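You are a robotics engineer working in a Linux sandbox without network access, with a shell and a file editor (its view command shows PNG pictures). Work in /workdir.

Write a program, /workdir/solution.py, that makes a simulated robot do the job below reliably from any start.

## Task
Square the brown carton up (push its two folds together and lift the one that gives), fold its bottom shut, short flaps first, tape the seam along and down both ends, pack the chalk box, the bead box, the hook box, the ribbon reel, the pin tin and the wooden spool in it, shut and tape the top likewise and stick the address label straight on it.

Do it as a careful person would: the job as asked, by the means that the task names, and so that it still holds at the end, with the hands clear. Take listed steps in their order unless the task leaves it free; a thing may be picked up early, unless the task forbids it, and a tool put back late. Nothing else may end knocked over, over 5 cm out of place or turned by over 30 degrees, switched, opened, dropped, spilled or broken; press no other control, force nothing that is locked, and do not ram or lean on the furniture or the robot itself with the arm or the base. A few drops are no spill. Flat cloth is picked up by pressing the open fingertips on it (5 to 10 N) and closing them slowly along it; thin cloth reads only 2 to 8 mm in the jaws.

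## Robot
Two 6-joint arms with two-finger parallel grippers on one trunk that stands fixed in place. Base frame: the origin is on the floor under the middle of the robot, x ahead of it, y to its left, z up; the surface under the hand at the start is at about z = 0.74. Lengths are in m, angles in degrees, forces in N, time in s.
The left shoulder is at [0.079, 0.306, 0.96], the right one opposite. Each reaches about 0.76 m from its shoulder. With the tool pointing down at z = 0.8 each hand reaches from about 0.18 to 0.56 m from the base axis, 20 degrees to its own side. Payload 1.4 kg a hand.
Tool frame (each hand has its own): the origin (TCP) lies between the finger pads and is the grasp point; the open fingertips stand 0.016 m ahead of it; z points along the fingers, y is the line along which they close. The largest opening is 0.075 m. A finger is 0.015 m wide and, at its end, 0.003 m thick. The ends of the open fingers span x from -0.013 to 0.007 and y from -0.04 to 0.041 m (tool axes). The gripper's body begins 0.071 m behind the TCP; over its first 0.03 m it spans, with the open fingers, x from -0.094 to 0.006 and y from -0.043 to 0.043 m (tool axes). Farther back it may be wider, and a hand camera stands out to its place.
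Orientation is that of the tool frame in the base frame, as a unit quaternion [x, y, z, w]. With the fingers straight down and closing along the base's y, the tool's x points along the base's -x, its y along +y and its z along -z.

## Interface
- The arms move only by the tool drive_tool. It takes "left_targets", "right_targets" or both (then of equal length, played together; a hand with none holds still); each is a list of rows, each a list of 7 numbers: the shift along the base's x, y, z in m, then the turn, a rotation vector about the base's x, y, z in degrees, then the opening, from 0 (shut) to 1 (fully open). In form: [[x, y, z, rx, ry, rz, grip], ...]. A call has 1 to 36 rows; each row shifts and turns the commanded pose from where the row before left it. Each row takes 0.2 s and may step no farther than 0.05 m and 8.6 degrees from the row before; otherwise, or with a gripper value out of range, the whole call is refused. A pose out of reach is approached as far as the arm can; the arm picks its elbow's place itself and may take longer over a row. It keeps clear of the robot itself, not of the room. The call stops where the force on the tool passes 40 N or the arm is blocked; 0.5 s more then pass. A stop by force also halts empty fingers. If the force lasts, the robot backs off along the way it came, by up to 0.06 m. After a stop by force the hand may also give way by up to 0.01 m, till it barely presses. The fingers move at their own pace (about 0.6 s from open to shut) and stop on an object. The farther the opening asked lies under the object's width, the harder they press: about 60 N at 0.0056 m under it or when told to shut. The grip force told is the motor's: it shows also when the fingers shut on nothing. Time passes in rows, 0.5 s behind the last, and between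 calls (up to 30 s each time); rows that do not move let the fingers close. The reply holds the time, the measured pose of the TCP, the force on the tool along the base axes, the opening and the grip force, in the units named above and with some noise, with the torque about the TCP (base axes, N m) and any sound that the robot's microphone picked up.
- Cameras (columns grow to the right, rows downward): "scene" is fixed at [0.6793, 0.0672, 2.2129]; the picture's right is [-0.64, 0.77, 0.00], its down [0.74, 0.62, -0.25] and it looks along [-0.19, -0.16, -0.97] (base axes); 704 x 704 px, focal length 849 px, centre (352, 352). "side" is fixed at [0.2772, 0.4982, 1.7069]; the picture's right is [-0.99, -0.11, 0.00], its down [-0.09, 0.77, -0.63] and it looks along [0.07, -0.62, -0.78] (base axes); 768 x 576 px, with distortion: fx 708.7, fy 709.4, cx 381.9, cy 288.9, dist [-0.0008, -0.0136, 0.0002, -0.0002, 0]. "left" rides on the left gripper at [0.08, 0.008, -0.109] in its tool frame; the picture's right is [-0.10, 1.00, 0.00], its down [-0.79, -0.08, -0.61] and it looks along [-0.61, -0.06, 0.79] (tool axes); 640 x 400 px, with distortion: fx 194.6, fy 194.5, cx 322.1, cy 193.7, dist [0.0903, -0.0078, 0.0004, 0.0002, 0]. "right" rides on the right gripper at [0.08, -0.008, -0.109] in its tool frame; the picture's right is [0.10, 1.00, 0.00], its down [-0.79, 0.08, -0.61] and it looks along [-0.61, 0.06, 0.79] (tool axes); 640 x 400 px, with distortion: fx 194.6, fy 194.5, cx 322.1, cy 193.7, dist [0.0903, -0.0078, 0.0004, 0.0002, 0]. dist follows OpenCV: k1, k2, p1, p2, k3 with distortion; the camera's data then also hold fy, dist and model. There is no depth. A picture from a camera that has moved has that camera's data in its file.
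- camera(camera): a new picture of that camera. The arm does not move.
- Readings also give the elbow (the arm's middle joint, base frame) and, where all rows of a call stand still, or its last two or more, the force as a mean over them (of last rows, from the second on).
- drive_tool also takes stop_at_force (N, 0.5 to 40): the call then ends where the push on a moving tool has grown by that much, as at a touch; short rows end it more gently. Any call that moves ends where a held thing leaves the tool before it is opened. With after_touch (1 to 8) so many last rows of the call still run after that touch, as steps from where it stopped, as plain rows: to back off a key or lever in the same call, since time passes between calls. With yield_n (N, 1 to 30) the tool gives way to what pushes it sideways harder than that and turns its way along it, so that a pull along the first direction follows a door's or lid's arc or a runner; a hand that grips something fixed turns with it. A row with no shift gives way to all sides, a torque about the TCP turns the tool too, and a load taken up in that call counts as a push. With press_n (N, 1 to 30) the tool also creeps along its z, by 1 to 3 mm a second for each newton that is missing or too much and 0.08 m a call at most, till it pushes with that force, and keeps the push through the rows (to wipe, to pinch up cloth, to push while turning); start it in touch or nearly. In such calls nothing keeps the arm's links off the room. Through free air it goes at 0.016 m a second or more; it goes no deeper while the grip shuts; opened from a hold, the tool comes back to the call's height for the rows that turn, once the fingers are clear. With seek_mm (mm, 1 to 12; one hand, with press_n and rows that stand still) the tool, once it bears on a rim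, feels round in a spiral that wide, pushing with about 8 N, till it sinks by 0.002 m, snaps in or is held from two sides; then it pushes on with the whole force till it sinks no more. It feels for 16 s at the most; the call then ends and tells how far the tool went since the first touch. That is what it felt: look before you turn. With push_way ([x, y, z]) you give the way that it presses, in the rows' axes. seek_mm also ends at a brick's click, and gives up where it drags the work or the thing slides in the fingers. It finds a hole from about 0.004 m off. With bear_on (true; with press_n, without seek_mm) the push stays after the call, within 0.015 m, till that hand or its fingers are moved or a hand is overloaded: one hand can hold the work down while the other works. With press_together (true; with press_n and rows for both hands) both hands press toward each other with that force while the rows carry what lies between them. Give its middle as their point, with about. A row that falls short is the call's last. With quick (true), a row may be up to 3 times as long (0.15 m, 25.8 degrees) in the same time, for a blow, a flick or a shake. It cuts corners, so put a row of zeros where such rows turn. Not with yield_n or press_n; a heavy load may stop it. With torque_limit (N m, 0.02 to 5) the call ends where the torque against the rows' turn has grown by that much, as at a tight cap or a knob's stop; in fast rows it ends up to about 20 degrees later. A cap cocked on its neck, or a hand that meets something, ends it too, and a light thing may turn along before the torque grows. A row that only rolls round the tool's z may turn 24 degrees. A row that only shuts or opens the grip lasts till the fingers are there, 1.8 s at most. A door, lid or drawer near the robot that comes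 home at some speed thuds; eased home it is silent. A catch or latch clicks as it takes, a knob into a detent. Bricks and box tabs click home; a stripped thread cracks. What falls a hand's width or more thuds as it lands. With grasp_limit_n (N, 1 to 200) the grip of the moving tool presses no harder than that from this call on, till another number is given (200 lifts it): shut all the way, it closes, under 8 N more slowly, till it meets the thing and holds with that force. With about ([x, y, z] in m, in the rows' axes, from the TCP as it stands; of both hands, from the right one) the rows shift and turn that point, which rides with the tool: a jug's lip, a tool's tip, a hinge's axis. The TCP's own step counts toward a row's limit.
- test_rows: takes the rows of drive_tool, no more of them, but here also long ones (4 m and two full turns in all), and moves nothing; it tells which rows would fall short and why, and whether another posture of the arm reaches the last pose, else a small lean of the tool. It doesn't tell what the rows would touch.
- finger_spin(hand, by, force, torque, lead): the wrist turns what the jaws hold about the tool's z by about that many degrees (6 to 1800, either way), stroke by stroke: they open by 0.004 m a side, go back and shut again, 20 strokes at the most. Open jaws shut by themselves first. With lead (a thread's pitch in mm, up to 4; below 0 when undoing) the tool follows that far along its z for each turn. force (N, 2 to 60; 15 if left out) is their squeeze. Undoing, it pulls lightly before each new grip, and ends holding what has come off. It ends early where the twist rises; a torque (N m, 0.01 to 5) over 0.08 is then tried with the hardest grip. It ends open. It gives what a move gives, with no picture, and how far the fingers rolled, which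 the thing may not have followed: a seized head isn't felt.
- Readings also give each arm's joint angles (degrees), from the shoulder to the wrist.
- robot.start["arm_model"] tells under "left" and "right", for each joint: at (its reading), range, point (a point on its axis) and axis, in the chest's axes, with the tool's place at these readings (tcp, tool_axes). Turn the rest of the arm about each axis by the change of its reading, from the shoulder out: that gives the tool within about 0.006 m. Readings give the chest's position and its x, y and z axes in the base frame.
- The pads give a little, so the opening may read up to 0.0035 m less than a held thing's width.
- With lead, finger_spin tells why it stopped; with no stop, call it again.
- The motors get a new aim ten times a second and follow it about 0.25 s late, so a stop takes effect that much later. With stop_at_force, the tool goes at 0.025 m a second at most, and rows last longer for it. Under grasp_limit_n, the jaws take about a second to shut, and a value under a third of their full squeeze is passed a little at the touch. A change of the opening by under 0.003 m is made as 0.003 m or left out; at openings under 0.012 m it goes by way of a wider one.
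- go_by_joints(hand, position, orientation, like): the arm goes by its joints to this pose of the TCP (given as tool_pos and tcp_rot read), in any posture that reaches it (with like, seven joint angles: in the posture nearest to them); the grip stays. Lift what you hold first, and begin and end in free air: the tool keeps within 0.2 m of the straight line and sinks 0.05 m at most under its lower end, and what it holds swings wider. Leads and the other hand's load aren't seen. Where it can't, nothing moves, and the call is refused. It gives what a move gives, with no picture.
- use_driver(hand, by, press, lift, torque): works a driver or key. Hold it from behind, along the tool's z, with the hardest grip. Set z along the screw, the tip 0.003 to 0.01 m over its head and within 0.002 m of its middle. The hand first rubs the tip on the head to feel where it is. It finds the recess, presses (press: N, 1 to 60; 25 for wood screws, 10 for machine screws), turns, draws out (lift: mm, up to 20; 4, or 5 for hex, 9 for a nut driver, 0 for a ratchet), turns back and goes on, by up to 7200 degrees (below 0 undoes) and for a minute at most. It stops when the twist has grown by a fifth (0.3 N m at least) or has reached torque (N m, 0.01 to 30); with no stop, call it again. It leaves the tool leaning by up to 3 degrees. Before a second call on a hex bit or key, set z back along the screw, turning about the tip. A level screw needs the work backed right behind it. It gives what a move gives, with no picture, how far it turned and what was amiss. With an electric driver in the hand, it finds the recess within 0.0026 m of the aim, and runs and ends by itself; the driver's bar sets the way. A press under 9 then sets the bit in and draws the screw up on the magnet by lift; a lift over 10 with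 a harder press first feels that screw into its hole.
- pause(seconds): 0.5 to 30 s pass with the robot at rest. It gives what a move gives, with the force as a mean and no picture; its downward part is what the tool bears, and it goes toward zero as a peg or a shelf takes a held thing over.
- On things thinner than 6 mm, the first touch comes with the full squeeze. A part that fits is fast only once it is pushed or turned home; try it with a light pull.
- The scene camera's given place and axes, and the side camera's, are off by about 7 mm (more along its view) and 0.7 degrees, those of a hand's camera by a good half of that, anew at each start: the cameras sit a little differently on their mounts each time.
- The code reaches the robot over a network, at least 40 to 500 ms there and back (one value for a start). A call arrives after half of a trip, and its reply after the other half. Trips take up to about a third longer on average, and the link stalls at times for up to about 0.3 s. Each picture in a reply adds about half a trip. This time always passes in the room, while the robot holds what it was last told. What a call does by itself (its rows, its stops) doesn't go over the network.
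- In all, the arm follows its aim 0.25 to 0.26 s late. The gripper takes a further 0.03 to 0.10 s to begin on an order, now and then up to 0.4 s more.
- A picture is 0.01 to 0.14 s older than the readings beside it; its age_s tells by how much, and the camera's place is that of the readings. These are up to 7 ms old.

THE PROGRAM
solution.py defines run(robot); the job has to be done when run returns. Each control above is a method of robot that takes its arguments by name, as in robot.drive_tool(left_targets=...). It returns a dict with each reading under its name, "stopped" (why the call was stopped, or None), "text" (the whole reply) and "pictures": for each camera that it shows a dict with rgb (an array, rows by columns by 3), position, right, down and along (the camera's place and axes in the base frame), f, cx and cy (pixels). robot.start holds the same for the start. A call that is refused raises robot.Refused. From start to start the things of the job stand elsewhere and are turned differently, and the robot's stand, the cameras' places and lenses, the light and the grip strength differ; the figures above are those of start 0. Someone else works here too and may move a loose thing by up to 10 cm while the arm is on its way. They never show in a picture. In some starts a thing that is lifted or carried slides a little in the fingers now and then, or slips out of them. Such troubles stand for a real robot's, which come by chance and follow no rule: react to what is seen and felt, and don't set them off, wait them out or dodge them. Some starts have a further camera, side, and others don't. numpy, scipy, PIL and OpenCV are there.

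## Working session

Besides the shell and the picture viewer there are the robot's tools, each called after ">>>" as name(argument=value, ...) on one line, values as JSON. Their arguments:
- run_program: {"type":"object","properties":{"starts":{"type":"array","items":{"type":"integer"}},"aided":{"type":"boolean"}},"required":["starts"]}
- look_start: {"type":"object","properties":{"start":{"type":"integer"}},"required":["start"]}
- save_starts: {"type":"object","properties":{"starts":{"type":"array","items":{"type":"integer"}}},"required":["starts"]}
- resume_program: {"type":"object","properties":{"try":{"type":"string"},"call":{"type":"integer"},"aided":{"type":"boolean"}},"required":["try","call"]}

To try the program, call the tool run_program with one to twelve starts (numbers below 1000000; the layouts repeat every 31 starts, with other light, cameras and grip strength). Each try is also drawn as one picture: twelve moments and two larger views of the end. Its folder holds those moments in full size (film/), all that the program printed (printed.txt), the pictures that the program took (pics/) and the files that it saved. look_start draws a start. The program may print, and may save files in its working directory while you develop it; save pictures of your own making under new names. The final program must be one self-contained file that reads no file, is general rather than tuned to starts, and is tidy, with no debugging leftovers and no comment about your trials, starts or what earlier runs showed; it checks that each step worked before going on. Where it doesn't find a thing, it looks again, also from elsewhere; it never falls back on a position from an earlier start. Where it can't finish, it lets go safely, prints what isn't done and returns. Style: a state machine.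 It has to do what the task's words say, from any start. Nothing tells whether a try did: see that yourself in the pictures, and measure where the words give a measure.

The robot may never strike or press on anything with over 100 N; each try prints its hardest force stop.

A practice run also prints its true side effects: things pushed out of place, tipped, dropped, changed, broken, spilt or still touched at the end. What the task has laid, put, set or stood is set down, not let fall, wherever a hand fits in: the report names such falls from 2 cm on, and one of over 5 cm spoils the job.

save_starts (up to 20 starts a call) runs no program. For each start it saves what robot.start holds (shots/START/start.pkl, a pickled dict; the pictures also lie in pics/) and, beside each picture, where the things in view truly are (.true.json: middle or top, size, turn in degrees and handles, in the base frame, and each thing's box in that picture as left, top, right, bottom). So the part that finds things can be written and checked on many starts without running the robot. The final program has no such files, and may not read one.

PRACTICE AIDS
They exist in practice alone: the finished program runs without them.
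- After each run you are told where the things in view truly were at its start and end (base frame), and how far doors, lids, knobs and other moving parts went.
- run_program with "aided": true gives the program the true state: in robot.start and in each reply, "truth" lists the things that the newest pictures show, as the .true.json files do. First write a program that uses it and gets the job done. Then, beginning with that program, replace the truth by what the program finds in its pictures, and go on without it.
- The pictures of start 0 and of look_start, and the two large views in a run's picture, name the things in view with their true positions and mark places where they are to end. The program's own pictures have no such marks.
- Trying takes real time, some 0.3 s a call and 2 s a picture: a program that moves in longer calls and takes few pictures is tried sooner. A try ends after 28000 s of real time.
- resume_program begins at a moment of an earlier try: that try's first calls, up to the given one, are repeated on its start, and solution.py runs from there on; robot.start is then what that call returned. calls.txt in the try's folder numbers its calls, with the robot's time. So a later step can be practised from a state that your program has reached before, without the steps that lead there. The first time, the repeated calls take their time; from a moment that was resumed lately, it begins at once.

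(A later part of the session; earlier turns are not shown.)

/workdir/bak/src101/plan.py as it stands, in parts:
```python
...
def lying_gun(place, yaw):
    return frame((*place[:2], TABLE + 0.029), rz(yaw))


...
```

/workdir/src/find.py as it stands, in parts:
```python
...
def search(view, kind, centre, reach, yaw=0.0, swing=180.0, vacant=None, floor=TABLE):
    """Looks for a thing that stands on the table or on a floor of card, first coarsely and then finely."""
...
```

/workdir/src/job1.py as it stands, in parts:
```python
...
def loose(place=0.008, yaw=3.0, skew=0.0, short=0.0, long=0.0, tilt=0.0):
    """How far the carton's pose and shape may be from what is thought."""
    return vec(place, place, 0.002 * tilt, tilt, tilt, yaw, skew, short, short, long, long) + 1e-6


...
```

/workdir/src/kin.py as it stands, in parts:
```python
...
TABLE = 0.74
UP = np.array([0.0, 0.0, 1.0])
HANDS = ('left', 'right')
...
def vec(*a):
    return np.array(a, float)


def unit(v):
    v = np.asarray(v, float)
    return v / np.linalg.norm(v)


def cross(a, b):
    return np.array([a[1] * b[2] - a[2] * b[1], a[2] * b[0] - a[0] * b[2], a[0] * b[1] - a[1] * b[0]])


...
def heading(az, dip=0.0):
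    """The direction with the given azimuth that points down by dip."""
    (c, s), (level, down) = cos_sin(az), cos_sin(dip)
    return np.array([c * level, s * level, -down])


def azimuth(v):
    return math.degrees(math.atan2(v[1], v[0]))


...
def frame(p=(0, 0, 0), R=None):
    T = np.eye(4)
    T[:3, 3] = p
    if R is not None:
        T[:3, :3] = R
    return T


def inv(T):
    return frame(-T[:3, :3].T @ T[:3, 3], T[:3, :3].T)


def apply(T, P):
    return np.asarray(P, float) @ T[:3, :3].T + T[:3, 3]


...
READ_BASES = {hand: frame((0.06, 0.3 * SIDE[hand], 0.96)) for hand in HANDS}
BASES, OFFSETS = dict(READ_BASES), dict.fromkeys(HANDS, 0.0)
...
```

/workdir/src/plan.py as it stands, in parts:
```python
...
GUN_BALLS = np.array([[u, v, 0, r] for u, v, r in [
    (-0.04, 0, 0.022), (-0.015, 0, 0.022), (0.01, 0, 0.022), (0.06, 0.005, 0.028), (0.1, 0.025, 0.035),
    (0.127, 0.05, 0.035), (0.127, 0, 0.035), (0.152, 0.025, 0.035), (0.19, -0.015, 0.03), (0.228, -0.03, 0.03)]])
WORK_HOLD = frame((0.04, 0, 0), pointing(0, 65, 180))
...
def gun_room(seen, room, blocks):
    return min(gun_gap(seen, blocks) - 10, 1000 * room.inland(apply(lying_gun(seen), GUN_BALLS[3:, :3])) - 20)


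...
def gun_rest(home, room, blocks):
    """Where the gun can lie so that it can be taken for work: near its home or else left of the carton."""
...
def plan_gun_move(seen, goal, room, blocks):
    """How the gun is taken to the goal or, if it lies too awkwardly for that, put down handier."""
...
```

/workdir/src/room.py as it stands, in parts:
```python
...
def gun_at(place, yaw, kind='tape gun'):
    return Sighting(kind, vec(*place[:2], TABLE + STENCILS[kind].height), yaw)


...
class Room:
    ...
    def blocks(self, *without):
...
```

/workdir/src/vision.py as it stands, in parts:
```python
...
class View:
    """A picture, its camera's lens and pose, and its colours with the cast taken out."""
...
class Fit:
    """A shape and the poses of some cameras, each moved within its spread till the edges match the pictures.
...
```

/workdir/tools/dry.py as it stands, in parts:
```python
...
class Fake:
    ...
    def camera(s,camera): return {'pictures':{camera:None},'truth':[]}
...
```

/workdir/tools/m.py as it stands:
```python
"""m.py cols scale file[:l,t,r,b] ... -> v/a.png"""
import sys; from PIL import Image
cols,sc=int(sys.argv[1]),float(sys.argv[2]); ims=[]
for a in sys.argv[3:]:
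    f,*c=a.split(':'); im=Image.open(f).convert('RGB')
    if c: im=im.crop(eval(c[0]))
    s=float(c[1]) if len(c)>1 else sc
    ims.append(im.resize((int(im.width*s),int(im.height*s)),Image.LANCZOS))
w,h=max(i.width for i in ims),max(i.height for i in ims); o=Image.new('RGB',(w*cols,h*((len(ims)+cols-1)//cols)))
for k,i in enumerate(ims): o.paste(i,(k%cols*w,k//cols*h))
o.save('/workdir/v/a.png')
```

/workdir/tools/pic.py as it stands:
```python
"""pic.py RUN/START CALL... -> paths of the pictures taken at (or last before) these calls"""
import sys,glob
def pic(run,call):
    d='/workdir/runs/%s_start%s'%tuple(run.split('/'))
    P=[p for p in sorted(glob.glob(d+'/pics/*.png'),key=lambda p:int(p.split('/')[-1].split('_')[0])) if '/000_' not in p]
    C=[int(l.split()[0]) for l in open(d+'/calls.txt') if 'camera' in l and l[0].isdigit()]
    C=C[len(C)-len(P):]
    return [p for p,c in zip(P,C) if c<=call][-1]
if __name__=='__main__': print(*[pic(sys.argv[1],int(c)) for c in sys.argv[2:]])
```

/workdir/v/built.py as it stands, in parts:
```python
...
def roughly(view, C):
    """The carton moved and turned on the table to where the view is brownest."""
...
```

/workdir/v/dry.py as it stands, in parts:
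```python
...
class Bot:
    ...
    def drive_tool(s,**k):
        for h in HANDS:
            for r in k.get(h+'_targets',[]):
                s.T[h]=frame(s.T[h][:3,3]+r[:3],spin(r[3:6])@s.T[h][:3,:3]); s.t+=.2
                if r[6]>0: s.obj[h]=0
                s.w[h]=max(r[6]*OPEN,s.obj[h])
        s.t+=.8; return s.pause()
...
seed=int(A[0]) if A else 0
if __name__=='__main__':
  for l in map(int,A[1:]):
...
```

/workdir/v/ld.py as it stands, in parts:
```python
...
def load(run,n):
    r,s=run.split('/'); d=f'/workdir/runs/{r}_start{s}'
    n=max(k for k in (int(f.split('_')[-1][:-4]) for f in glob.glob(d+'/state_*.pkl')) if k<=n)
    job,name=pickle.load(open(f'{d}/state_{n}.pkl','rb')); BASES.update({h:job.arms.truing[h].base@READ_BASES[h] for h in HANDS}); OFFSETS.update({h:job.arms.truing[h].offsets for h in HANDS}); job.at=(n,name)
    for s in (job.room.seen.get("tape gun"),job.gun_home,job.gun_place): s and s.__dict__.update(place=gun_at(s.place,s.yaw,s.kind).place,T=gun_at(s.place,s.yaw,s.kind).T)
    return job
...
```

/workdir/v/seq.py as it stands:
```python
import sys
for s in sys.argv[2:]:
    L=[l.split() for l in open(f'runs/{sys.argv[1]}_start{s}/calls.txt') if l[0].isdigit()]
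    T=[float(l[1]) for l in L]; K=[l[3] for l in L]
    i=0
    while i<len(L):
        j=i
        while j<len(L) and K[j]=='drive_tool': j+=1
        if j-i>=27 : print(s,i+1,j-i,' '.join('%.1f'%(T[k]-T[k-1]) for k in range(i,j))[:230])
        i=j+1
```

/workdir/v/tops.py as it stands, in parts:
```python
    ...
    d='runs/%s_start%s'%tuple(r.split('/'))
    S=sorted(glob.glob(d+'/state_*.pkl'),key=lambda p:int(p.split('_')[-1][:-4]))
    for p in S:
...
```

View /workdir/v/a.png

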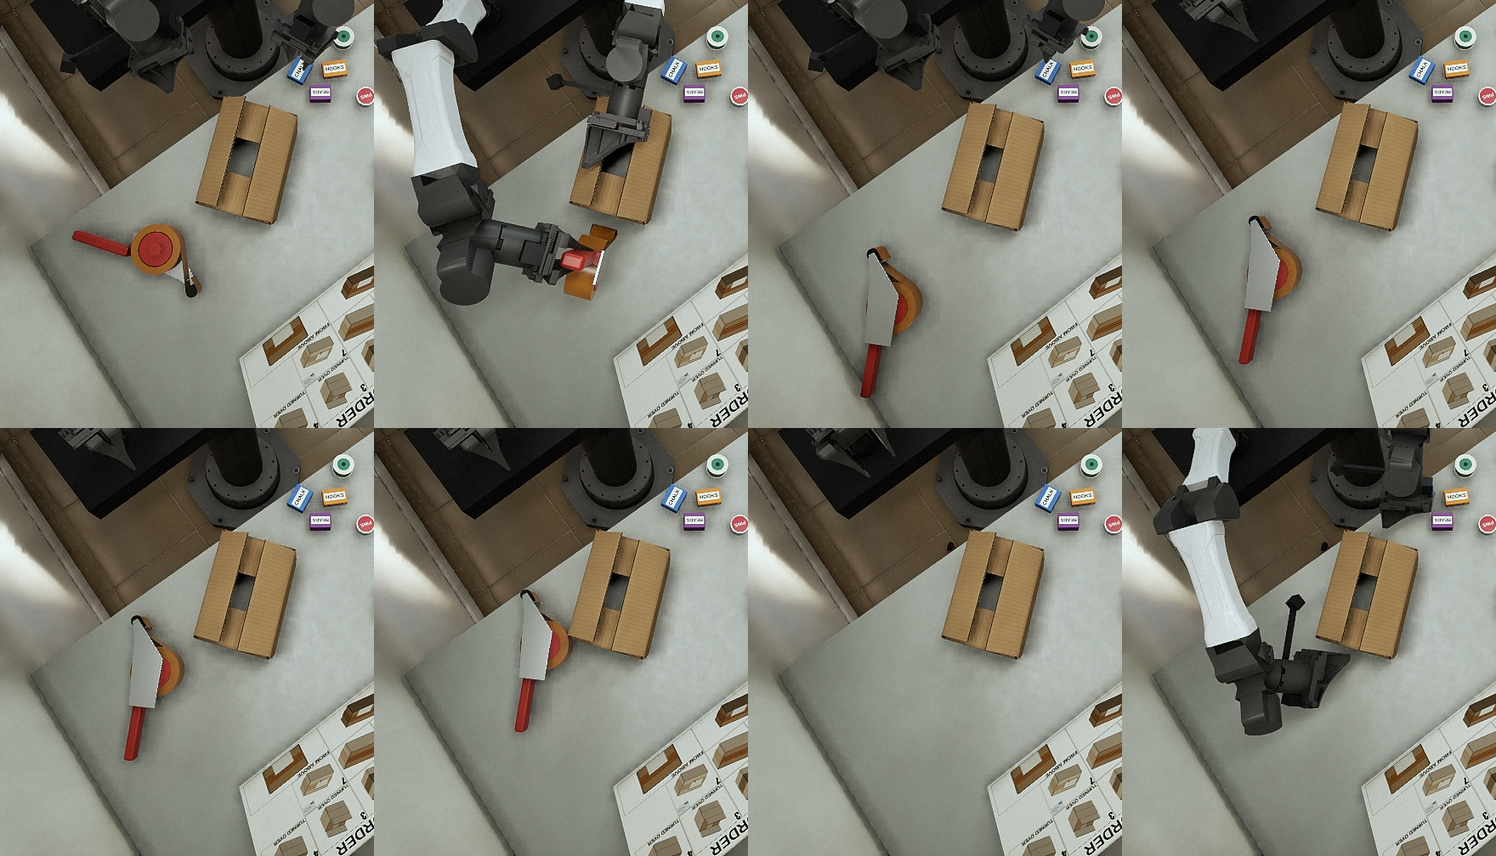

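```bash
cd /workdir; sed -n 296,447p src/plan.py; cat src/room.py
```

```text
# ---------------------------------------------------------------- poses for the work with the tape gun

ROLLER, ROLLER_RADIUS, GUN_MIDDLE, GUN_WEIGHT = vec(0.232, -0.035, 0), 0.014, vec(0.112, 0.01, 0), 3.7
GUN_BALLS = np.array([[u, v, 0, r] for u, v, r in [
    (-0.04, 0, 0.022), (-0.015, 0, 0.022), (0.01, 0, 0.022), (0.06, 0.005, 0.028), (0.1, 0.025, 0.035),
    (0.127, 0.05, 0.035), (0.127, 0, 0.035), (0.152, 0.025, 0.035), (0.19, -0.015, 0.03), (0.228, -0.03, 0.03)]])
WORK_HOLD = frame((0.04, 0, 0), pointing(0, 65, 180))
# How the gun is put down from each lie: its next lie, how far to its left the edge is that it lands on, and how much it may still lean.
RIGHTING = {'tape gun on its roll': ('tape gun', 0.078, [28, 42]), 'tape gun on its roller': ('tape gun', -0.049, [28, 42]),
            'tape gun upside down': ('tape gun on its roll', 0.025, [8, 15])}


def gun_load(hold):
    return np.column_stack([apply(inv(hold), GUN_BALLS[:, :3]), GUN_BALLS[:, 3]])


def over_gun(seen, hold, blocks):
    """A pose above a lying gun, if possible one from which the hand's camera sees all of it, and its margin."""
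    G = lying_gun(seen)
    T = backed(G @ frame((0.1 * max(hold[0, 0], 0), 0, 0)) @ hold, 0.1 + 0.05 * max(G[2, 1], 0))
    margin = comfort({'right': T}, 0.05, blocks)
    return (margin, T) if margin > 1.5 else (1.5, backed(G @ hold, 0.055))


def gun_margins(seen, hold, blocks):
    for back in (0, 0.06):
        yield comfort({'right': backed(lying_gun(seen) @ hold, back)}, 0.05, blocks)
    yield over_gun(seen, hold, blocks)[0]


@functools.cache
def plain_holds(kind):
    """The holds from above on the handle of a gun that lies in a given way."""
    holds = [frame((u, 0, 0), rx(-GUN_RESTS[kind][0]) @ pointing(0, dip, flip))
             for u in (0.05, 0.035, 0.015, -0.005) for flip, dip in variants((0, 180), (70, 60, 85, 100, 47, 115, 127))]
    balls = np.vstack([hand_balls(0.04) - (0, 0, back, 0) for back in (0, 0.015, 0.03, 0.045)])
    head = gun_blocks(np.eye(4))[1:] + [Block(T, solid.half + (0.013, 0.005, 0.003)) for T, solid in GUN_PARTS[4:]]
    return [hold for hold in holds if (distances(apply(hold, balls[:, :3]), head) - balls[:, 3]).min() > 0.002]


def plan_plain_hold(lies, blocks):
    """The hold with which the gun can be taken from one place to another."""
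    return best(plain_holds(lies[-1].kind), lambda hold: (margin for seen in lies for margin in gun_margins(seen, hold, blocks)), 8)


def gun_gap(seen, blocks):
    return 1000 * (distances(apply(lying_gun(seen), GUN_BALLS[:, :3]), blocks) - GUN_BALLS[:, 3]).min()


def gun_room(seen, room, blocks):
    return min(gun_gap(seen, blocks) - 10, 1000 * room.inland(apply(lying_gun(seen), GUN_BALLS[3:, :3])) - 20)


def gun_aside(seen, C, room, blocks):
    """Where the gun can be put so that it leaves more room beside the flat carton."""
    def margins(spot):
        yield min(gun_room(spot, room, blocks), gun_gap(spot, C.blocks()) / 7)
        yield plan_plain_hold([seen, spot], blocks)[0]

    return best((gun_at(*spot) for spot in places(*seen.place[:2], seen.yaw + vec(0, -10, -20, 10))), margins, 10)


def gun_rest(home, room, blocks):
    """Where the gun can lie so that it can be taken for work: near its home or else left of the carton."""
    def margins(spot):
        rest = gun_at(*spot)
        yield gun_room(rest, room, blocks)
        yield from gun_margins(rest, WORK_HOLD, blocks)
        yield plan_plain_hold([rest, home], room.blocks('tape gun'))[0] + 2

    margin, spot = best_spot(places(home.place[0] - 0.02, home.place[1] + 0.02, (30, 38, 46, 54, 62, 70)), margins, 10)
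    if margin < 6:
        margin, spot = best([spot] + places(0.42, 0.02, (-30, -38, -22, -46, -54)), margins)
    return margin, gun_at(*spot)


def landing(spot, hold, edge=0.0, short=0.0):
    """The hand that sets the gun on an edge, short of resting at a spot by an angle, and the hand once it has come to rest."""
    T = lying_gun(spot) @ hold
    foot = vec(*spot.place[:2], TABLE) + edge * heading(spot.yaw + 90)
    leaning = about(foot, turn(heading(spot.yaw), -math.copysign(short, edge))) @ T
    return leaning, frame(T[:3, 3] + 0.00015 * short * UP, leaning[:3, :3])


def gun_spots(seen, kind):
    """All the spots where a gun might lie in a given way, those nearest to where it was seen first."""
    yaws = sorted(range(-165, 181, 15), key=lambda yaw: abs(wrap(yaw - seen.yaw, 360)))
    grid = sorted(itertools.product(np.arange(0.28, 0.66, 0.035), np.arange(-0.65, 0.2, 0.035)), key=lambda p: math.dist(p, seen.place[:2]))
    return (gun_at(p, yaw, kind) for p in grid for yaw in yaws)


def plan_landing(seen, side, takes, goal, room, blocks):
    """How a gun that is taken from a side is put down a step nearer to the goal: a hold, a spot and how it lands."""
    kind, edge, shorts = (side, 0, [0]) if side == goal.kind else RIGHTING[side]

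    def plan_at(spot):
        def margins(option):
            taking_margin, hold, short = option
            leaning, resting = landing(spot, hold, edge, short)
            yield taking_margin + 5
            for T in (resting, backed(resting, 0.06), shifted(leaning, 0.05 * UP)):
                yield comfort({'right': T}, 0.045, blocks)

        return best([(*take, short) for short in shorts for take in takes], margins, 8)

    def spot_margins(spot):
        yield min(gun_room(s, room, blocks) for s in (spot, gun_at(spot.place + 0.4 * edge * heading(spot.yaw + 90), spot.yaw, kind)))
        yield max(plan_plain_hold([spot] + [goal] * (kind == goal.kind), blocks)[0], 2)
        yield plan_at(spot)[0]

    margin, spot = best(gun_spots(seen, kind), spot_margins, 6)
    _, hold, short = plan_at(spot)[1]
    return margin, (hold, spot, edge, short)


def plan_gun_move(seen, goal, room, blocks):
    """How the gun is taken to the goal or, if it lies too awkwardly for that, put down handier."""
    margin, hold = plan_plain_hold([seen, goal], blocks)
    if margin > 0.5:
        return margin, (hold, goal)
    takes = {side: [(min(gun_margins(seen, hold, blocks)), hold) for hold in plain_holds(side)] for side in GUN_RESTS}
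    margin, side = best(takes, lambda side: [max(take[0] for take in takes[side])], 1)
    if margin <= 0:
        return margin, None
    margin, step = plan_landing(seen, side, [take for take in takes[side] if take[0] > 0], goal, room, blocks)
    if margin > 0.5 or side == goal.kind:
        return margin, step
    hold = plan_landing(seen, side, [(9, hold) for hold in plain_holds(side)], goal, room, blocks)[1][0]
    handy = best(gun_spots(seen, side), lambda spot: itertools.chain([gun_room(spot, room, blocks)], gun_margins(spot, hold, blocks)), 10)[1]
    return plan_gun_move(seen, handy, room, blocks)


def gun_tops(seen, way):
    """The points by which a gun can be drawn along. If it stands on edge, the fingers get behind its roll."""
    G = lying_gun(seen)
    rises = np.abs([G[2, 1], G[2, 2], math.hypot(*G[2, :2])]) / (0.011, 0.016, 0.052)
    behind = unit(UP - 0.7 * abs(G[2, 1]) * (unit(way) @ heading(seen.yaw)) * heading(seen.yaw))
    hub = apply(G, (0.128, 0.026, 0)) + behind / max(0.58 * rises[1], rises[2])
    handle = [apply(G, (u, 0, 0)) + UP / max(*rises[:2], 30) for u in (0.04, -0.04)]
    return [hub, hub + 0.036 * (abs(G[2, 2]) > 0.97) * heading(azimuth(arm_base('right') - hub)), *handle]


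def plan_gun_drag(seen, goal, room, blocks):
    def gain(way):
        free = min(gun_room(gun_at(seen.place + way, seen.yaw, seen.kind), room, blocks), 25)
        return 2 * free - 1000 * math.dist(seen.place + way, goal.place + (0.08, 0.08, 0)) - 1500 * max(way @ lying_gun(seen)[:3, 2], 0)

    return plan_drag(functools.partial(gun_tops, seen), gain, blocks)


from find import *


# ---------------------------------------------------------------- the room

def item_blocks(kind, place, yaw, raised=0.0):
    size = vec(*SIZES[kind]) + raised * UP
    if STENCILS[kind].period:
        return [standing(place, yaw, size)]
    return [standing(place, a, size * (1, 0.414, 1)) for a in (0, 45, 90, 135)]


def gun_at(place, yaw, kind='tape gun'):
    return Sighting(kind, vec(*place[:2], TABLE + STENCILS[kind].height), yaw)


def lying_gun(seen):
    return seen.T @ GUN_LIES[seen.kind]


def gun_blocks(G):
    return [Block(G @ frame((u, v, 0)), (*half, 0.029)) for u, v, *half in
            ((0.01, 0, 0.065, 0.011), (0.128, 0.026, 0.05, 0.05), (0.21, -0.015, 0.0375, 0.035))]


class Room:
    """What has been seen on the bench, and the blocks that the arms have to keep clear of.

    The bench's frame has its origin at the table's front edge, where the side wall meets it."""

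    LANDMARKS = {'tape gun': frame((0.122, 0.133, 0), rz(8)), 'rod block': frame((0.257, 0.983, 0))}

    def __init__(self):
        self.seen = {}
        self.bench = None

    def anchor(self):
        """Places the bench by the landmarks that were seen."""
        names = [n for n in self.LANDMARKS if n in self.seen]
        seen, known = [self.seen[n].T for n in names], [self.LANDMARKS[n] for n in names]
        yaw = azimuth(seen[-1][:3, 0]) - azimuth(known[-1][:3, 0])
        spans = [(poses[-1] - poses[0])[:2, 3] for poses in (seen, known)]
        agree = len(names) == 2 and abs(np.linalg.norm(spans[0]) - np.linalg.norm(spans[1])) < 0.025
        if agree and abs(azimuth(spans[0]) - azimuth(spans[1]) - yaw) < 6:
            yaw = azimuth(spans[0]) - azimuth(spans[1])
        self.bench = frame(seen[-1][:3, 3] - rz(yaw) @ known[-1][:3, 3], rz(yaw))
        self.bench[2, 3] = TABLE

    def shapes(self, name):
        T = frame((*self.seen[name].place[:2], TABLE), rz(self.seen[name].yaw))
        if name == 'sheet':
            return [Block(T @ frame(R=ry(-58)) @ frame((0.146, 0, -0.03)), (0.15, 0.21, 0.033))]
        if name in ITEMS:
            return item_blocks(self.seen[name].kind, T[:3, 3], self.seen[name].yaw, 0.007)
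        if name == 'tape gun':
            return gun_blocks(lying_gun(self.seen[name]))
        feeder = ((0.027, (0.12, 0.118, 0.075)), (-0.03, (0.076, 0.054, 0.075)))
        return [standing(apply(T, (0, y, 0)), self.seen[name].yaw, size) for y, size in feeder]

    def blocks(self, *without):
        if self.bench is None:
            return [standing(p, 0, size) for p, size in (((0.6, 0), (0.85, 2, 0.1)), ((0.5, -0.81), (2, 0.5, 2)),
                                                         ((0.9, 0), (0.5, 2, 0.27)), ((0.8, 0.6), (0.55, 0.95, 0.24)))]
        fixtures = [((0.0, -0.241), (3.0, 0.5, 2.0)), ((0.94, 0.5), (0.5, 3.0, 2.0)),
                    ((0.257, 0.983), (0.24, 0.052, 0.03)), ((0.24, 0.983), (0.18, 0.012, 0.105)),
                    ((0.347, 0.983), (0.045, 0.035, 0.23)), ((0.067, 1.27), (0.03, 0.6, 0.035)),
                    ((0.25, 1.4), (0.22, 0.7, 0.12)), ((0.58, 1.3), (0.25, 0.54, 0.27))]
        blocks = [standing(apply(self.bench, (*p, 0)), azimuth(self.bench[:3, 0]), size) for p, size in fixtures]
        return blocks + [b for name in self.seen if name not in (*without, 'rod block') for b in self.shapes(name)]

    def inland(self, P):
        """How far behind the table's front edge the points lie at the least."""
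        return apply(inv(self.bench), P)[..., 0].min()
```

```bash
cd /workdir; sed -n 1,197p src/job1.py | grep -v "TRACE\|PEEK"; sed -n 128,175p src/find.py; ls v/*.py | tr '\n' ' '
```

```text
from eyes import *


# ---------------------------------------------------------------- keeping track of things

SURE = {'flat carton': 0.35, 'rod block': 0.45, 'sheet': 0.55, 'label': 0.72, 'tape gun': 0.7}
LEAST_MARGIN = 0.5


def loose(place=0.008, yaw=3.0, skew=0.0, short=0.0, long=0.0, tilt=0.0):
    """How far the carton's pose and shape may be from what is thought."""
    return vec(place, place, 0.002 * tilt, tilt, tilt, yaw, skew, short, short, long, long) + 1e-6


def agree(a, b):
    """Whether two sightings are of a thing that lies the same way in the same place."""
    return math.dist(a.place[:2], b.place[:2]) < 0.016 and abs(a.yaw - b.yaw) < 12 and alike(a.kind, b.kind)


def likelihood(seen):
    return seen.score - 0.08 * (seen.kind in LEANING)


class Bench:
    """What the robot knows of the bench and the carton, and how it finds that out."""

    def __init__(self, robot):
        self.arms = Arms(robot)
        self.eyes = Eyes(robot, self.arms)
        self.room = Room()
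        self.carton = self.hold = self.gun_place = self.held = self.label = None
        self.slippery, self.bumps, self.fallen, self.packed = [], [], set(), {}
        self.least = LEAST_MARGIN

    def required(self, plan, what):
        """The option of a plan that has margin enough. Each time that one has not, a little less is asked for."""
        margin, option = plan
        if margin < self.least:
            self.least = max(self.least - 2.5, -9)
            raise Trouble('there is no room to ' + what)
        return option

    def around(self, *without):
        """All that a travelling arm has to keep clear of."""
        return self.room.blocks(*without) + (self.carton.blocks() if self.carton else [])

    def park(self, hands=HANDS):
        for hand in sorted(hands, key=lambda h: -self.arms.pose(h)[2, 3]):
            self.arms.park(hand, self.around())

    def go(self, hand, T, opening=None, blocks=None, **options):
        """Takes a hand to T; the other one, if it is idle and in the way, makes room."""
        goal = arm_balls(hand, reach(hand, T), self.arms.shape(hand))
        if arms_gap(goal, self.arms.balls(other(hand))) < 0.1:
            self.park([other(hand)])
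        self.arms.travel(hand, T, self.around() if blocks is None else blocks, opening, **options)

    def go_both(self, poses, opening):
        goals = {h: arm_balls(h, reach(h, poses[h]), hand_balls(opening)) for h in HANDS}
        for hand in sorted(HANDS, key=lambda h: -min(arms_gap(goals[h], self.arms.balls(other(h))), 0.1)):
            self.arms.travel(hand, poses[hand], self.around(), opening)

    def region(self, name):
        """Where a thing is looked for: middle, reach, yaw, its swing, and the places that others take up."""
        room = self.room
        if name == 'flat carton':
            return vec(0.47, -0.22, TABLE), (0.28, 0.35), -88, 48
        if room.bench is None:
            ahead = {'rod block': (0.06, 0.5, 0), 'tape gun': (-0.07, -0.34, 0)}[name]
            return self.carton.middle + ahead, 0.2, 5, 25
        yaw = azimuth(room.bench[:3, 0])
        if name == 'tape gun' and name in room.seen:
            return room.seen[name].place, 0.36 if name in self.fallen else 0.15, room.seen[name].yaw, 180 if name in self.fallen else 60
        if name in Room.LANDMARKS:
            T = room.bench @ Room.LANDMARKS[name]
            return T[:3, 3], 0.13, azimuth(T[:3, 0]), 25
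        if name == 'sheet':
            return apply(room.bench, (0.43, 0.48, 0)), 0.13, yaw, 25
        if name == 'label':
            return apply(room.bench, (0.37, 0.82, 0)), 0.2, yaw - 90, 55
        others = [b for n in room.seen if n not in (name, 'rod block') for b in room.shapes(n)]
        taken = [standing(apply(room.bench, (*p, 0)), yaw, (1, 1, 0.2)) for p in ((-0.5, 0.8), (-0.5, 0), (0.4, 1.45))]
        taken += [Block(b.T, b.half + 0.012) for b in others]
        taken += [Block(shifted(b.T, lift * UP), b.half + 0.008) for b in self.carton.blocks() for lift in (0.015, 0.035)]
        if name in self.fallen:
            return apply(room.bench, (0.3, 0.5, 0)), (0.38, 0.55), 0, 180, vacancy(taken, others + [self.carton.solid()] + self.carton.blocks())
        return apply(room.bench, (0.23, 0.74, 0)), 0.29, 0, 180, vacancy(taken)

    def views_of(self, target, reach):
        """One view after another of a patch of the table: the scene camera's, then the hands' from several sides."""
        yield self.eyes.look('scene')
        hands = sorted(HANDS, key=lambda h: np.linalg.norm(target - arm_base(h)))
        for i, (x, y) in enumerate(((0, 0), (-0.5, 0), (0.5, 0), (0, -0.5), (0, 0.5))):
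            hand = hands[i == 3]
            if self.eyes.watch(hand, target + np.max(reach) * vec(x, y, 0), 0.15, self.around(), 25 * i, distances=(0.3, 0.36, 0.43)):
                yield self.eyes.look(hand)
                yield self.eyes.look('scene')

    def sight(self, view, name, *region, **options):
        """The best match of a thing in a view; one that has fallen may lie in any way."""
        kinds = [kind for kind in FALLEN if kind.startswith(name) and name in self.fallen] or [name]
        kinds += [was.kind for n, was in self.room.seen.items() if n == name and was.kind in LEANING]
        seen = max((search(view, kind, *region, **options) for kind in kinds), key=likelihood)
        yaw, period = self.room.seen.get(name, seen).yaw, min(STENCILS[seen.kind].period, 180 if name in ITEMS else 360)
        return Sighting(seen.kind, seen.place, yaw + wrap(seen.yaw - yaw, period or 1e-6), seen.score)

    def find(self, name, views=()):
        """Looks for a thing on the table, first in the given views and then in new ones."""
        region = self.region(name)
        patch = (self.room.seen[name].place, 0.3) if name in self.room.seen else region[:2]
        for view in itertools.chain(views, self.views_of(*patch)):
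            sighting = self.sight(view, name, *region)
            if name == 'tape gun' and name in self.fallen and (sighting.score < 0.8 or sighting.kind in LEANING):
                sighting = max(sighting, search_leaning(view, *region[:2]), key=likelihood)
            if sighting.score > SURE.get(name, 0.6):
                return sighting
        self.fallen.add(name)
        raise Trouble('the %s was not found' % name)

    def note(self, name, views=()):
        self.room.seen[name] = self.find(name, views)

    def approach(self, hand, name, hover, opening):
        """Takes a hand over a thing and checks that it has not been moved, from there or else from elsewhere."""
        was = self.room.seen[name]
        self.go(hand, hover(was), opening)
        seen = self.sight(self.eyes.look(hand), name, was.place, 0.03, was.yaw, 180 if name in ITEMS else 30)
        unclear = seen.score < 0.8 * SURE.get(name, 0.6)
        if unclear:
            self.park()
            found = self.find(name)
            seen = seen if seen.score > 0.55 * SURE.get(name, 0.6) and agree(seen, found) else found
        self.room.seen[name] = seen
        if not agree(seen, was):
            raise Trouble('the %s is not where it was seen' % name)
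        if unclear:
            self.go(hand, hover(seen), opening)
        return seen

    def review(self):
        """Checks with the scene camera that the loose things in its sight are still in their places."""
        view = self.eyes.look('scene')
        for name in [n for n in ('tape gun', 'label', *ITEMS) if n in self.room.seen]:
            was, eye = self.room.seen[name], view.T[:3, 3]
            P = np.array([vec(*b.T[:2, 3], was.place[2]) + d for b in self.room.shapes(name) for d in 0.025 * SHELL[SHELL[:, 2] == 0][::3]])
            far = np.linalg.norm(P - eye, axis=1, keepdims=True)
            if view.shows(P).all() and first_hits(eye, (P - eye) / far, self.carton.blocks())[0].min() > 8:
                sure = SURE.get(name, 0.6)
                if search(view, was.kind, was.place, 0.004, was.yaw, 0).score < 0.75 * sure:
                    seen = self.sight(view, name, *self.region(name))
                    self.room.seen[name] = seen if seen.score > sure else was

    def true_up(self, scene):
        """Views the flat carton from many poses to learn how the arms and cameras truly lie. Returns the views."""
        arms, C, sightings, views = self.arms, self.carton, [], []
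        blocks = [Block(b.T, b.half + 0.025) for b in self.around()] + [standing((0.6, 0), 0, (0.85, 2, 0.1))]
        for hand in HANDS:
            poses = [T for T in vantages(hand, C.middle, (0.29, 0.38)) if spare(hand, ik(hand, T)) > 10
                     and comfort({hand: T}, 0, blocks) > 10 and T[2, 3] > TABLE + 0.14]
            joints = np.array([ik(hand, T) for T in poses]) * vec(2, 2, 2, 1, 1, 0.7)
            picked = [0]
            while len(picked) < 5:
                picked.append(int(np.linalg.norm(joints[:, None] - joints[picked], axis=2).min(axis=1).argmax()))
            for i in sorted(picked[1:], key=lambda k: joints[k, 5]) + [0]:
                arms.travel(hand, poses[i], blocks, 0)
                view = self.eyes.look(hand)
                fit = Fit(C, loose(0, 0), [view])
                views.append(view)
                if fit.found > 80 and fit.support > 0.5:
                    sightings.append((hand, view.reads[hand], fit.moves[0] @ view.tool @ arms.truing[hand].mount,
                                      fit.P[-6:, -6:] * np.outer(view.spread, view.spread)))
            arms.park(hand, blocks)
        again = Fit(C, loose(0.006, 1.5), [self.eyes.look('scene')])
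        if again.support < 0.5 or np.linalg.norm(again.shape.middle - C.middle) > 0.004:
            raise Trouble('the carton moved while it was measured')
        truing, slide, misses = calibrate(sightings, C.middle)
        if min(sum(s[0] == h and m < 60 for s, m in zip(sightings, misses)) for h in HANDS) < 3:
            raise Trouble('the views of the carton do not agree')
        arms.true_up(truing)
        self.carton, self.eyes.doubt = C.but(slide @ C.T), 1.0
        scene.pivot, scene.spread = scene.T[:3, 3], vec(0.007, 0.007, 0.012, 0.7, 0.7, 0.7)
        self.eyes.scene_move = Fit(self.carton, loose(0, 0), [scene]).moves[0] @ self.eyes.scene_move
        return [self.eyes.place(view) for view in [scene] + views]

    def locate(self, spread, watchers=HANDS, cameras=(), guesses=()):
        """Fits the carton to the pictures of the scene camera, of some hands that go to look and of other cameras."""
        watchers = [h for h in watchers if self.eyes.watch(h, self.carton.middle, 0.16, self.around())]
        views, guesses = [self.eyes.look(camera) for camera in ('scene', *watchers, *cameras)], guesses or [self.carton]
        fits = [Fit(C, spread, views) for C in guesses]
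        if max(fit.support for fit in fits) < 0.6:
            fits += [Fit(roughly(views[0], C), np.maximum(2 * spread, loose(0.015, 6)), views) for C in guesses]
        fit = max(fits, key=lambda f: f.support * f.found ** 0.15)
        if fit.support < 0.4:
            raise Trouble('the carton does not look as it should')
        self.carton = fit.shape
        return self.carton
LEANING = {'leaning gun %d %d' % lie: lie for lie in itertools.product(range(-180, 180, 15), range(-72, 73, 8))}
GUN_LIES = {kind: frame(R=ry(-pitch) @ rx(roll)) for kind, (roll, pitch) in (GUN_RESTS | LEANING).items()}

LIES = {' upright': np.eye(3), ' upside down': rx(180), ' on its side': rx(90), ' on its other side': rx(-90), ' on its end': ry(90)}
FALLEN = {name + lie: Figure(360 * (name in BOXES or i > 1), (frame(R=R), LOOKS[name]))
          for name in ITEMS for i, (lie, R) in enumerate(LIES.items()) if name in BOXES or i < 3}
FALLEN |= {kind: Figure(360, *[(lie @ T, solid) for T, solid in GUN_PARTS]) for kind, lie in GUN_LIES.items()}
SIZES = ITEMS | {kind: figure.size for kind, figure in FALLEN.items()}
STENCILS = {
    **FALLEN, **{name: LOOKS[name].top for name in ITEMS},
    'label': Stencil(0.075, 360, 0.008, ((0, 0.029), (0.058, 0.054), DARK), ((0, 0), (0.038, 0.057), WHITE),
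                     ((0, -0.034), (0.026, 0.01), GREY)),
    'stuck label': Stencil(0, 360, 0.012, ((0, 0), (0.057, 0.038), WHITE), ((-0.033, 0), (0.013, 0.028), GREY)),
    'rod block': Stencil(0.028, 180, 0.02, ((0, 0), (0.115, 0.025), BROWN)),
    'sheet': Stencil(0.003, 360, 0.02, ((0.05, 0), (0.05, 0.205), PRINTED), ((0.052, 0.1), (0.026, 0.038), BROWN),
                     ((0.047, -0.1), (0.036, 0.05), BROWN), ((0.03, -0.1), (0.018, 0.027), PRINTED), slope=58),
    'flat carton': Stencil(0.008, 180, 0.025, ((0, 0), (0.185, 0.125), BROWN))}


def alike(kind, other_kind):
    """Whether a thing takes up the same room when it lies in either way."""
    return np.allclose(SIZES.get(kind, 0), SIZES.get(other_kind, 0), atol=0.003)


class Sighting:
    """Where the top of a thing was seen, how it is turned and how well it matched (up to 1). Its kind names the stencil."""

    def __init__(self, kind, place, yaw, score=1.0):
        self.kind, self.place, self.yaw, self.score = kind, place, yaw, score
        self.T = frame(place, rz(yaw))


def grain(tones, cell):
    """The way that edges run in a picture, as unit vectors of their doubled angle, or nothing where there are none."""
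    smooth = cv2.GaussianBlur(tones, (0, 0), 0.001 / cell)
    x, y = (cv2.Sobel(smooth, -1, i, 1 - i, scale=0.001 / 8 / cell) for i in (0, 1))
    return np.dstack([(x * x - y * y).sum(axis=2), (2 * x * y).sum(axis=2)]) / ((x * x + y * y).sum(axis=2, keepdims=True) + 0.02 ** 2)


def match(view, kind, centre, reach, yaws, cell, ground, vacant=None):
    """The best match of a stencil in the level plane through the centre, within a reach along x and y.

    If given, vacant tells at which points the thing can be."""
    stencil = STENCILS[kind]
    m = math.ceil((stencil.radius + stencil.border) / cell)
    nx, ny = (np.ceil(np.broadcast_to(reach, 2) / cell).astype(int) + m)
    xy = cell * np.stack(np.mgrid[-nx:nx + 1, -ny:ny + 1], axis=-1)
    P = centre + np.dstack([xy, 0 * xy[..., 0]])
v/all.py v/built.py v/c1.py v/c2.py v/c3.py v/c4.py v/c5.py v/c6.py v/c7.py v/c8.py v/c9.py v/cal.py v/cal3.py v/cuts.py v/d1.py v/d2.py v/d3.py v/d4.py v/d5.py v/d6.py v/d7.py v/d8.py v/d9.py v/dry.py v/e1.py v/f1.py v/firstend.py v/g1.py v/g84.py v/gf.py v/gun1.py v/gun2.py v/gun3.py v/gun4.py v/items.py v/k1.py v/k2.py v/kp.py v/lastend.py v/lay.py v/ld.py v/maps.py v/p1.py v/p2.py v/p3.py v/p4.py v/p5.py v/p6.py v/p7.py v/q1.py v/q2.py v/q3.py v/r1.py v/rooms.py v/s1.py v/s4.py v/seq.py v/t1.py v/t10.py v/t2.py v/t3.py v/t4.py v/t5.py v/t6.py v/t7.py v/t8.py v/t9.py v/top.py v/tops.py v/why.py 
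```

```bash
cd /workdir; ls -d runs/*_start1 runs/*_start32 runs/*_start63 runs/*_start94 2>/dev/null; cat > v/g156.py <<'E'
import sys,glob,pickle,json,time
sys.path.insert(0,'src')
from job import *
from PIL import Image
np.set_printoptions(precision=3,suppress=True)
def state(d,want):
    for p in sorted(glob.glob(d+'/state_*.pkl'),key=lambda p:int(p.split('_')[-1][:-4])):
        j,name=pickle.load(open(p,'rb'))
        if name==want: return j
def view(p):
    c=json.load(open(p.replace('.png','.json'))); c['rgb']=np.array(Image.open(p).convert('RGB')); c.setdefault('f',c.get('fx')); return View(c)
j=state(sorted(glob.glob('runs/*_start32'))[-1],'tape')
BASES.update({h:j.arms.truing[h].base@READ_BASES[h] for h in HANDS})
room=j.room; v=view('runs/114_start156/pics/369_scene.png')
C=Fit(roughly(v,j.carton),loose(0.02,5,1,3,8),[v]).shape
seen=search(v,'tape gun upside down',vec(0.55,-0.5,TABLE),0.25,0,180)
home=gun_at(j.gun_home.place,j.gun_home.yaw)
for s in room.seen.values(): s.__dict__.setdefault('kind',None)
room.seen['tape gun']=seen; blocks=room.blocks('tape gun')+C.blocks()
if __name__=='__main__':
    print(room.bench[:3,3],azimuth(room.bench[:3,0]),'C',C.middle,C.yaw,'gun',seen.place,seen.yaw,seen.score,'home',home.place,home.yaw)
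    goal=gun_rest(home,room,blocks)[1]; print('goal',goal.place,goal.yaw)
    t=time.time(); m,step=plan_gun_move(seen,goal,room,blocks); s=step[1]
    print(m,time.time()-t,step[0],s.kind,s.place,s.yaw,step[2:],gun_room(s,room,blocks))
    print(apply(inv(room.bench)@lying_gun(s),GUN_BALLS[:,:3]))
E
python3 v/g156.py; grep -n "def plan_drag" -B3 -A32 src/plan.py; grep -n "def drag" -A22 src/job2.py;  grep -n "def let_go" -A10 src/job2.py
```

```text
runs/094_start1
runs/099_start1
runs/101_start32
[ 0.343 -0.782  0.74 ] -1.5040393323746457 C [ 0.537 -0.273  0.866] -52.459226742812206 gun [ 0.575 -0.588  0.766] 134.58328500983447 0.8385017514228821 home [ 0.469 -0.651  0.769] 5.471630744039594
goal [ 0.429 -0.631  0.769] 30
5.3971594395031985 1.6708450317382812 [[ 0.906  0.    -0.423  0.015]
 [-0.     1.     0.     0.   ]
 [ 0.423 -0.     0.906  0.   ]
 [ 0.     0.     0.     1.   ]] tape gun on its roll [ 0.35  -0.405  0.771] -45 (0.025, 15) 18.7289200682146
[[-0.03   0.403  0.016]
 [-0.013  0.387  0.025]
 [ 0.004  0.371  0.034]
 [ 0.039  0.337  0.048]
 [ 0.071  0.307  0.043]
 [ 0.096  0.283  0.03 ]
 [ 0.083  0.295  0.076]
 [ 0.106  0.273  0.062]
 [ 0.122  0.259  0.113]
 [ 0.143  0.238  0.141]]
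180-    return plan_clamp(stations, variants((10, 35, 55, 70, 85), (55, 45, 65, 75), ROLLS))
181-
182-
183:def plan_drag(tops, gain, blocks):
184-    """How a hand presses on one of the tops of a thing that cannot be taken, and the way that it draws it.
185-
186-    Tops and gain depend on that way. The gain tells how much better off the thing is after it."""
187-    def options(way):
188-        return [(hand, tipped(p, pointing(azimuth(p - arm_base(hand)) + swing, dip, roll)), way) for hand in HANDS[::-1] for p in tops(way)
189-                for dip, swing, roll in variants((55, 42, 70, 30, 20), (0, -25, 25, -50, 50), (0, 90, -90))]
190-
191-    def margins(option):
192-        hand, T, way = option
193-        for d in (0 * way, 0.035 * UP, way):
194-            yield comfort({hand: shifted(T, d)}, 0, blocks)
195-
196-    ways = sorted((0.08 * heading(az) for az in range(0, 360, 15)), key=gain, reverse=True)
197-    return best((option for way in ways[:5] for option in options(way)), margins, 5)
198-
199-
200-def plan_carton_drag(C, goal, room, blocks):
201-    def gain(way):
202-        return 2 * min(free_room(C.but(shifted(C.T, way)), room, blocks), 15) - 1000 * math.dist(C.middle + way, goal.middle)
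203-
204-    return plan_drag(lambda way: [C.top - 0.3 * way + along * C.e for along in (0, 0.06, -0.06)], gain, blocks + [C.solid()])
205-
206-
207-def swung(C, angle):
208-    return C.but(shifted(about(ends(C, PIVOT)['left'], turn(C.e, -angle)) @ C.T, SWING_HEIGHT * UP))
209-
210-
211-def turned_over(C):
212-    """The lying carton that a standing one swings into. Its open end is now the one that is worked on."""
213-    T = swung(C, 90).T @ frame(WIDTH * heading(C.skew), rx(180))
214-    return Carton(shifted(T, (TABLE + BOARD - T[2, 3]) * UP - 0.05 * C.f), 180 - C.skew, sealed=True)
215-
157:    def drag(self, hand, T, way, force):
158-        """Presses the fingertips on a thing at T and draws it along."""
159-        self.go(hand, shifted(T, 0.035 * UP), 0)
160-        pushes = [(shifted(T, share * way), force * (0.4 * min(5 * share, 1) * unit(way) - UP)) for share in (0, 0.2, 1)]
161-        self.arms.line(hand, T, *[loaded(hand, P, [(push, apply(P, TIP))]) for P, push in pushes], step=0.007)
162-        PEEK(self, hand)
163-        self.arms.line(hand, shifted(T, way), shifted(T, way + 0.035 * UP), step=0.012)
164-
165-    def shift_carton(self, goal):
166-        """Takes the standing carton to the goal or part of the way: between two fingertips, by a long flap or under one fingertip."""
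167-        C, blocks = self.carton, self.room.blocks()
168-        bends = [(k, BEND[k] if C.flaps[k] > 10 else -1) for k in 'FN' if C.flaps[k] < 70]
169-
170-        def means():
171-            for part in (C.but(blend(C.T, goal.T, share)) for share in (1, 0.5, 0.25)):
172-                if min(C.flaps.values()) > 28:
173-                    yield plan_carry(C, part, blocks)[0], functools.partial(self.carry, part)
174-                for bend in bends:
175-                    yield plan_bend(C, *bend, blocks, part)[0], functools.partial(self.bend, *bend, part)
176-            if not bends:
177-                margin, option = plan_carton_drag(C, goal, self.room, blocks)
178-                yield margin, functools.partial(self.drag, *option, 12)
179-
105:    def let_go(self, hand, opening=0.03, back=0.045):
106-        self.arms.grip(hand, opening)
107-        self.arms.line(hand, backed(self.arms.cmd[hand], back))
108-
109-    def raise_up(self, goal):
110-        """Takes the carton by its far flap and stands it at the goal, squared."""
111-        arms, C = self.arms, self.carton
112-        goal = before_shearing(goal)
113-        option = self.required(plan_raising(C, goal, self.room.blocks()), 'stand the carton up')
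114-        TRACE('raise', option)
115-        self.go('right', backed(raising(C, goal, *option)[0][1], 0.04), 0.036)
```

```bash
cd /workdir; c(){ sed -n $2,$3p runs/114_start$1/calls.txt | awk '$4=="camera"{printf "%s ", $1}'; echo; }; c 150 700 890; c 151 775 830; c 149 240 345; c 147 240 302; python3 tools/m.py 3 0.8 $(python3 tools/pic.py 114/150 710 756 757 772 815 816 )
```

```text
705 706 707 709 710 755 756 757 758 760 767 768 769 771 772 814 815 816 817 820 821 822 828 829 830 832 839 840 841 843 844 882 883 884 887 889 
776 777 778 785 786 787 788 791 792 793 796 798 799 801 811 813 816 828 829 830 
241 242 243 245 255 256 257 258 259 261 273 279 280 281 283 284 327 328 330 332 342 343 
257 258 259 260 262 272 273 274 275 276 278 288 295 296 297 299 300 
```

View /workdir/v/a.png

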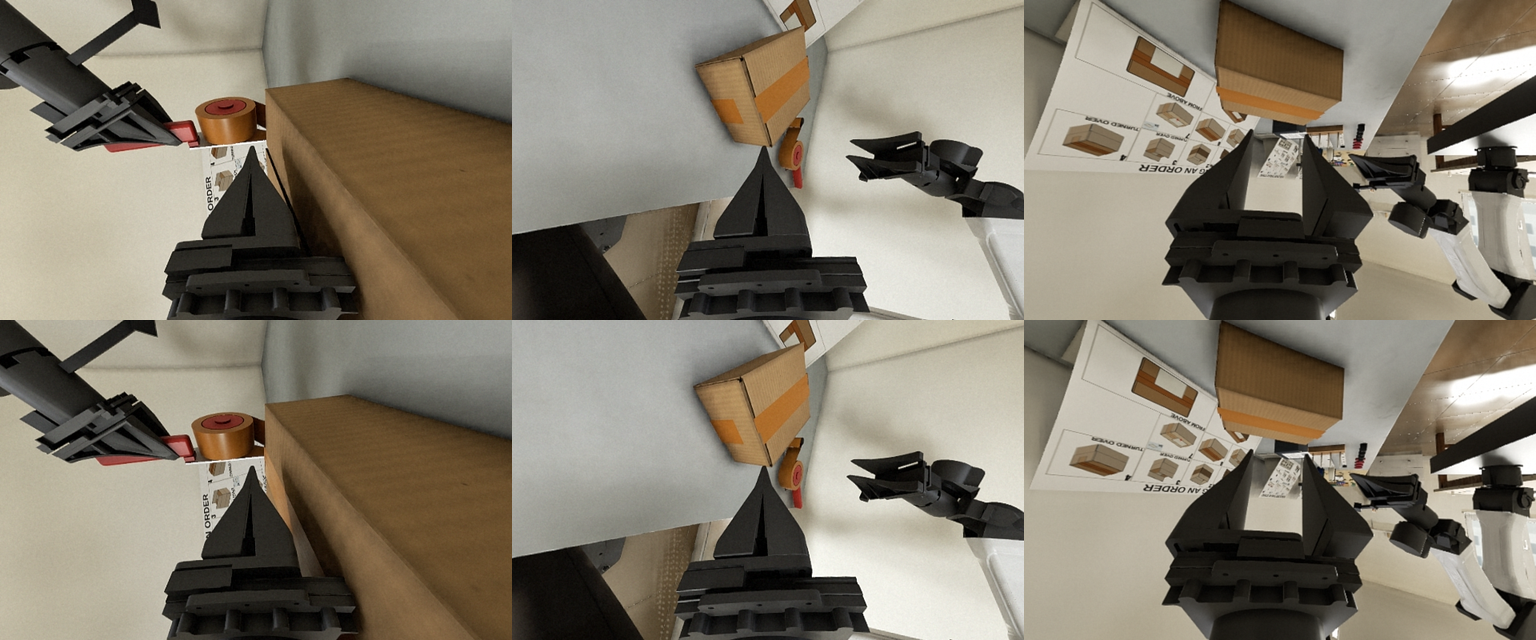

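```bash
cd /workdir; cat > solution.py <<'E'
import sys; sys.path.insert(0,'/workdir/src')
from job import *
np.set_printoptions(precision=3,suppress=True,linewidth=200)
def run(robot):
    st={}
    def truth():
        t={}
        for c in ('scene','left'):
            t.update({x['name']:x for x in robot.camera(camera=c)['truth']})
        st.update(t); return st
    def tell(r,tag):
        t=truth(); g=t['red tape gun']; c=t['brown carton']; e=heading(c['yaw']); f=heading(c['yaw']+90)
        top=vec(*c['centre'])-0.0765*f+0.052*UP
        T=frame(r['right_tool_pos'],Rot.from_quat(r['right_tcp_rot']).as_matrix()); G=T@inv(WORK_HOLD)
        h=vec(*g['handles'][0]); d=unit(vec(*g['centre'])-h); w=unit(G[:3,2]-d*(G[:3,2]@d)); v=np.cross(w,d)
        roller=h+0.2224*d-0.0747*v; R=np.column_stack([e,f,UP])
        print(tag,'roller',np.round((roller-top)@R*1000),'d',d@R,'w',G[:3,2]@R,'gun',g['yaw'],g['tilt'],'C',c['centre'],c['yaw'],'F',vec(*r['right_force'])@R,r['right_joint angles'],[l for l in r['text'].split('\n') if l.startswith('heard')])
        return e,f
    e,f=tell(robot.start,'start'); print([l for l in robot.start['text'].split('\n') if not l.startswith(('left_','right_','chest'))])
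    def move(d,tag): tell(robot.drive_tool(right_targets=[[*map(float,d/2),0,0,0,0]]*2+[[0]*7]),tag)
    for i in range(3): move(0.004*e,'e')
    for i in range(2): move(0.005*f,'+f')
    for i in range(4): move(-0.005*f,'-f')
E
cat src/x_drop.py; python3 v/seq.py 113 119 | cut -c1-200; awk '$1>=711 && $1<=735 {printf "%s:%s ", $1,$2}' runs/114_start150/calls.txt
```

```text
from job import *
import builtins
def f(self):
    rng=np.random.default_rng(SEED); n=[0]
    def tape_seam():
        n[0]+=1; arms=self.arms
        if n[0]>N: raise ValueError('enough')
        T=working_gun(self.carton,0.155,-0.055,88)@self.hold; run=arms.run; got=[]
        arms.run=lambda paths:got.append(paths['right']); arms.travel('right',T,self.around(),step=0.025); del arms.run
        k=int(len(got[0])*rng.uniform(0.35,1)); arms.run({'right':got[0][:k]}); arms.play({'right':got[0][k-1:k+1]},{'right':0.045}); arms.play({'right':[arms.cmd['right']]*5},{'right':0})
        raise Trouble('dropped at %d/%d'%(k,len(got[0])))
    Job.tape_seam=lambda s:tape_seam()
    mg=Job.move_gun
    def move(s,goal): g=s.room.seen['tape gun']; print('Done move',g.kind[8:],g.place[:2].round(3),round(g.yaw),round(g.score,2)); return mg(s,goal)
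    Job.move_gun=move
    import job; job.TRIES=40
    gu=Job.regroup; c=[0,0]
    def regroup(s,st):
        c[0]=c[0]+1 if c[1]==n[0] else 0; c[1]=n[0]
        if c[0]>1: raise ValueError('stuck')
        return gu(s,st)
    Job.regroup=regroup
    return self.tape
SEED,N=1,6
119 890 49 2.1 1.3 0.8 0.8 0.9 1.1 0.8 0.9 0.8 0.8 1.7 1.0 1.9 1.0 2.1 1.2 1.9 1.1 1.8 1.0 2.1 1.2 1.9 1.0 1.9 1.0 2.1 1.2 2.3 1.0 1.9 1.1 2.0 1.3 1.8 1.1 1.9 1.0 2.1 1.2 1.9 1.0 1.9 1.0 2.1 1.2 1.2 3
711:1379.8 712:1382.2 713:1383.7 714:1385.1 715:1386.5 716:1388.8 717:1391.5 718:1393.7 719:1396.3 720:1400.3 721:1404.3 722:1408.0 723:1411.8 724:1416.3 725:1419.3 726:1421.7 727:1426.2 728:1427.2 729:1429.3 730:1430.5 731:1432.0 732:1433.3 733:1434.5 734:1435.8 735:1437.0 
```

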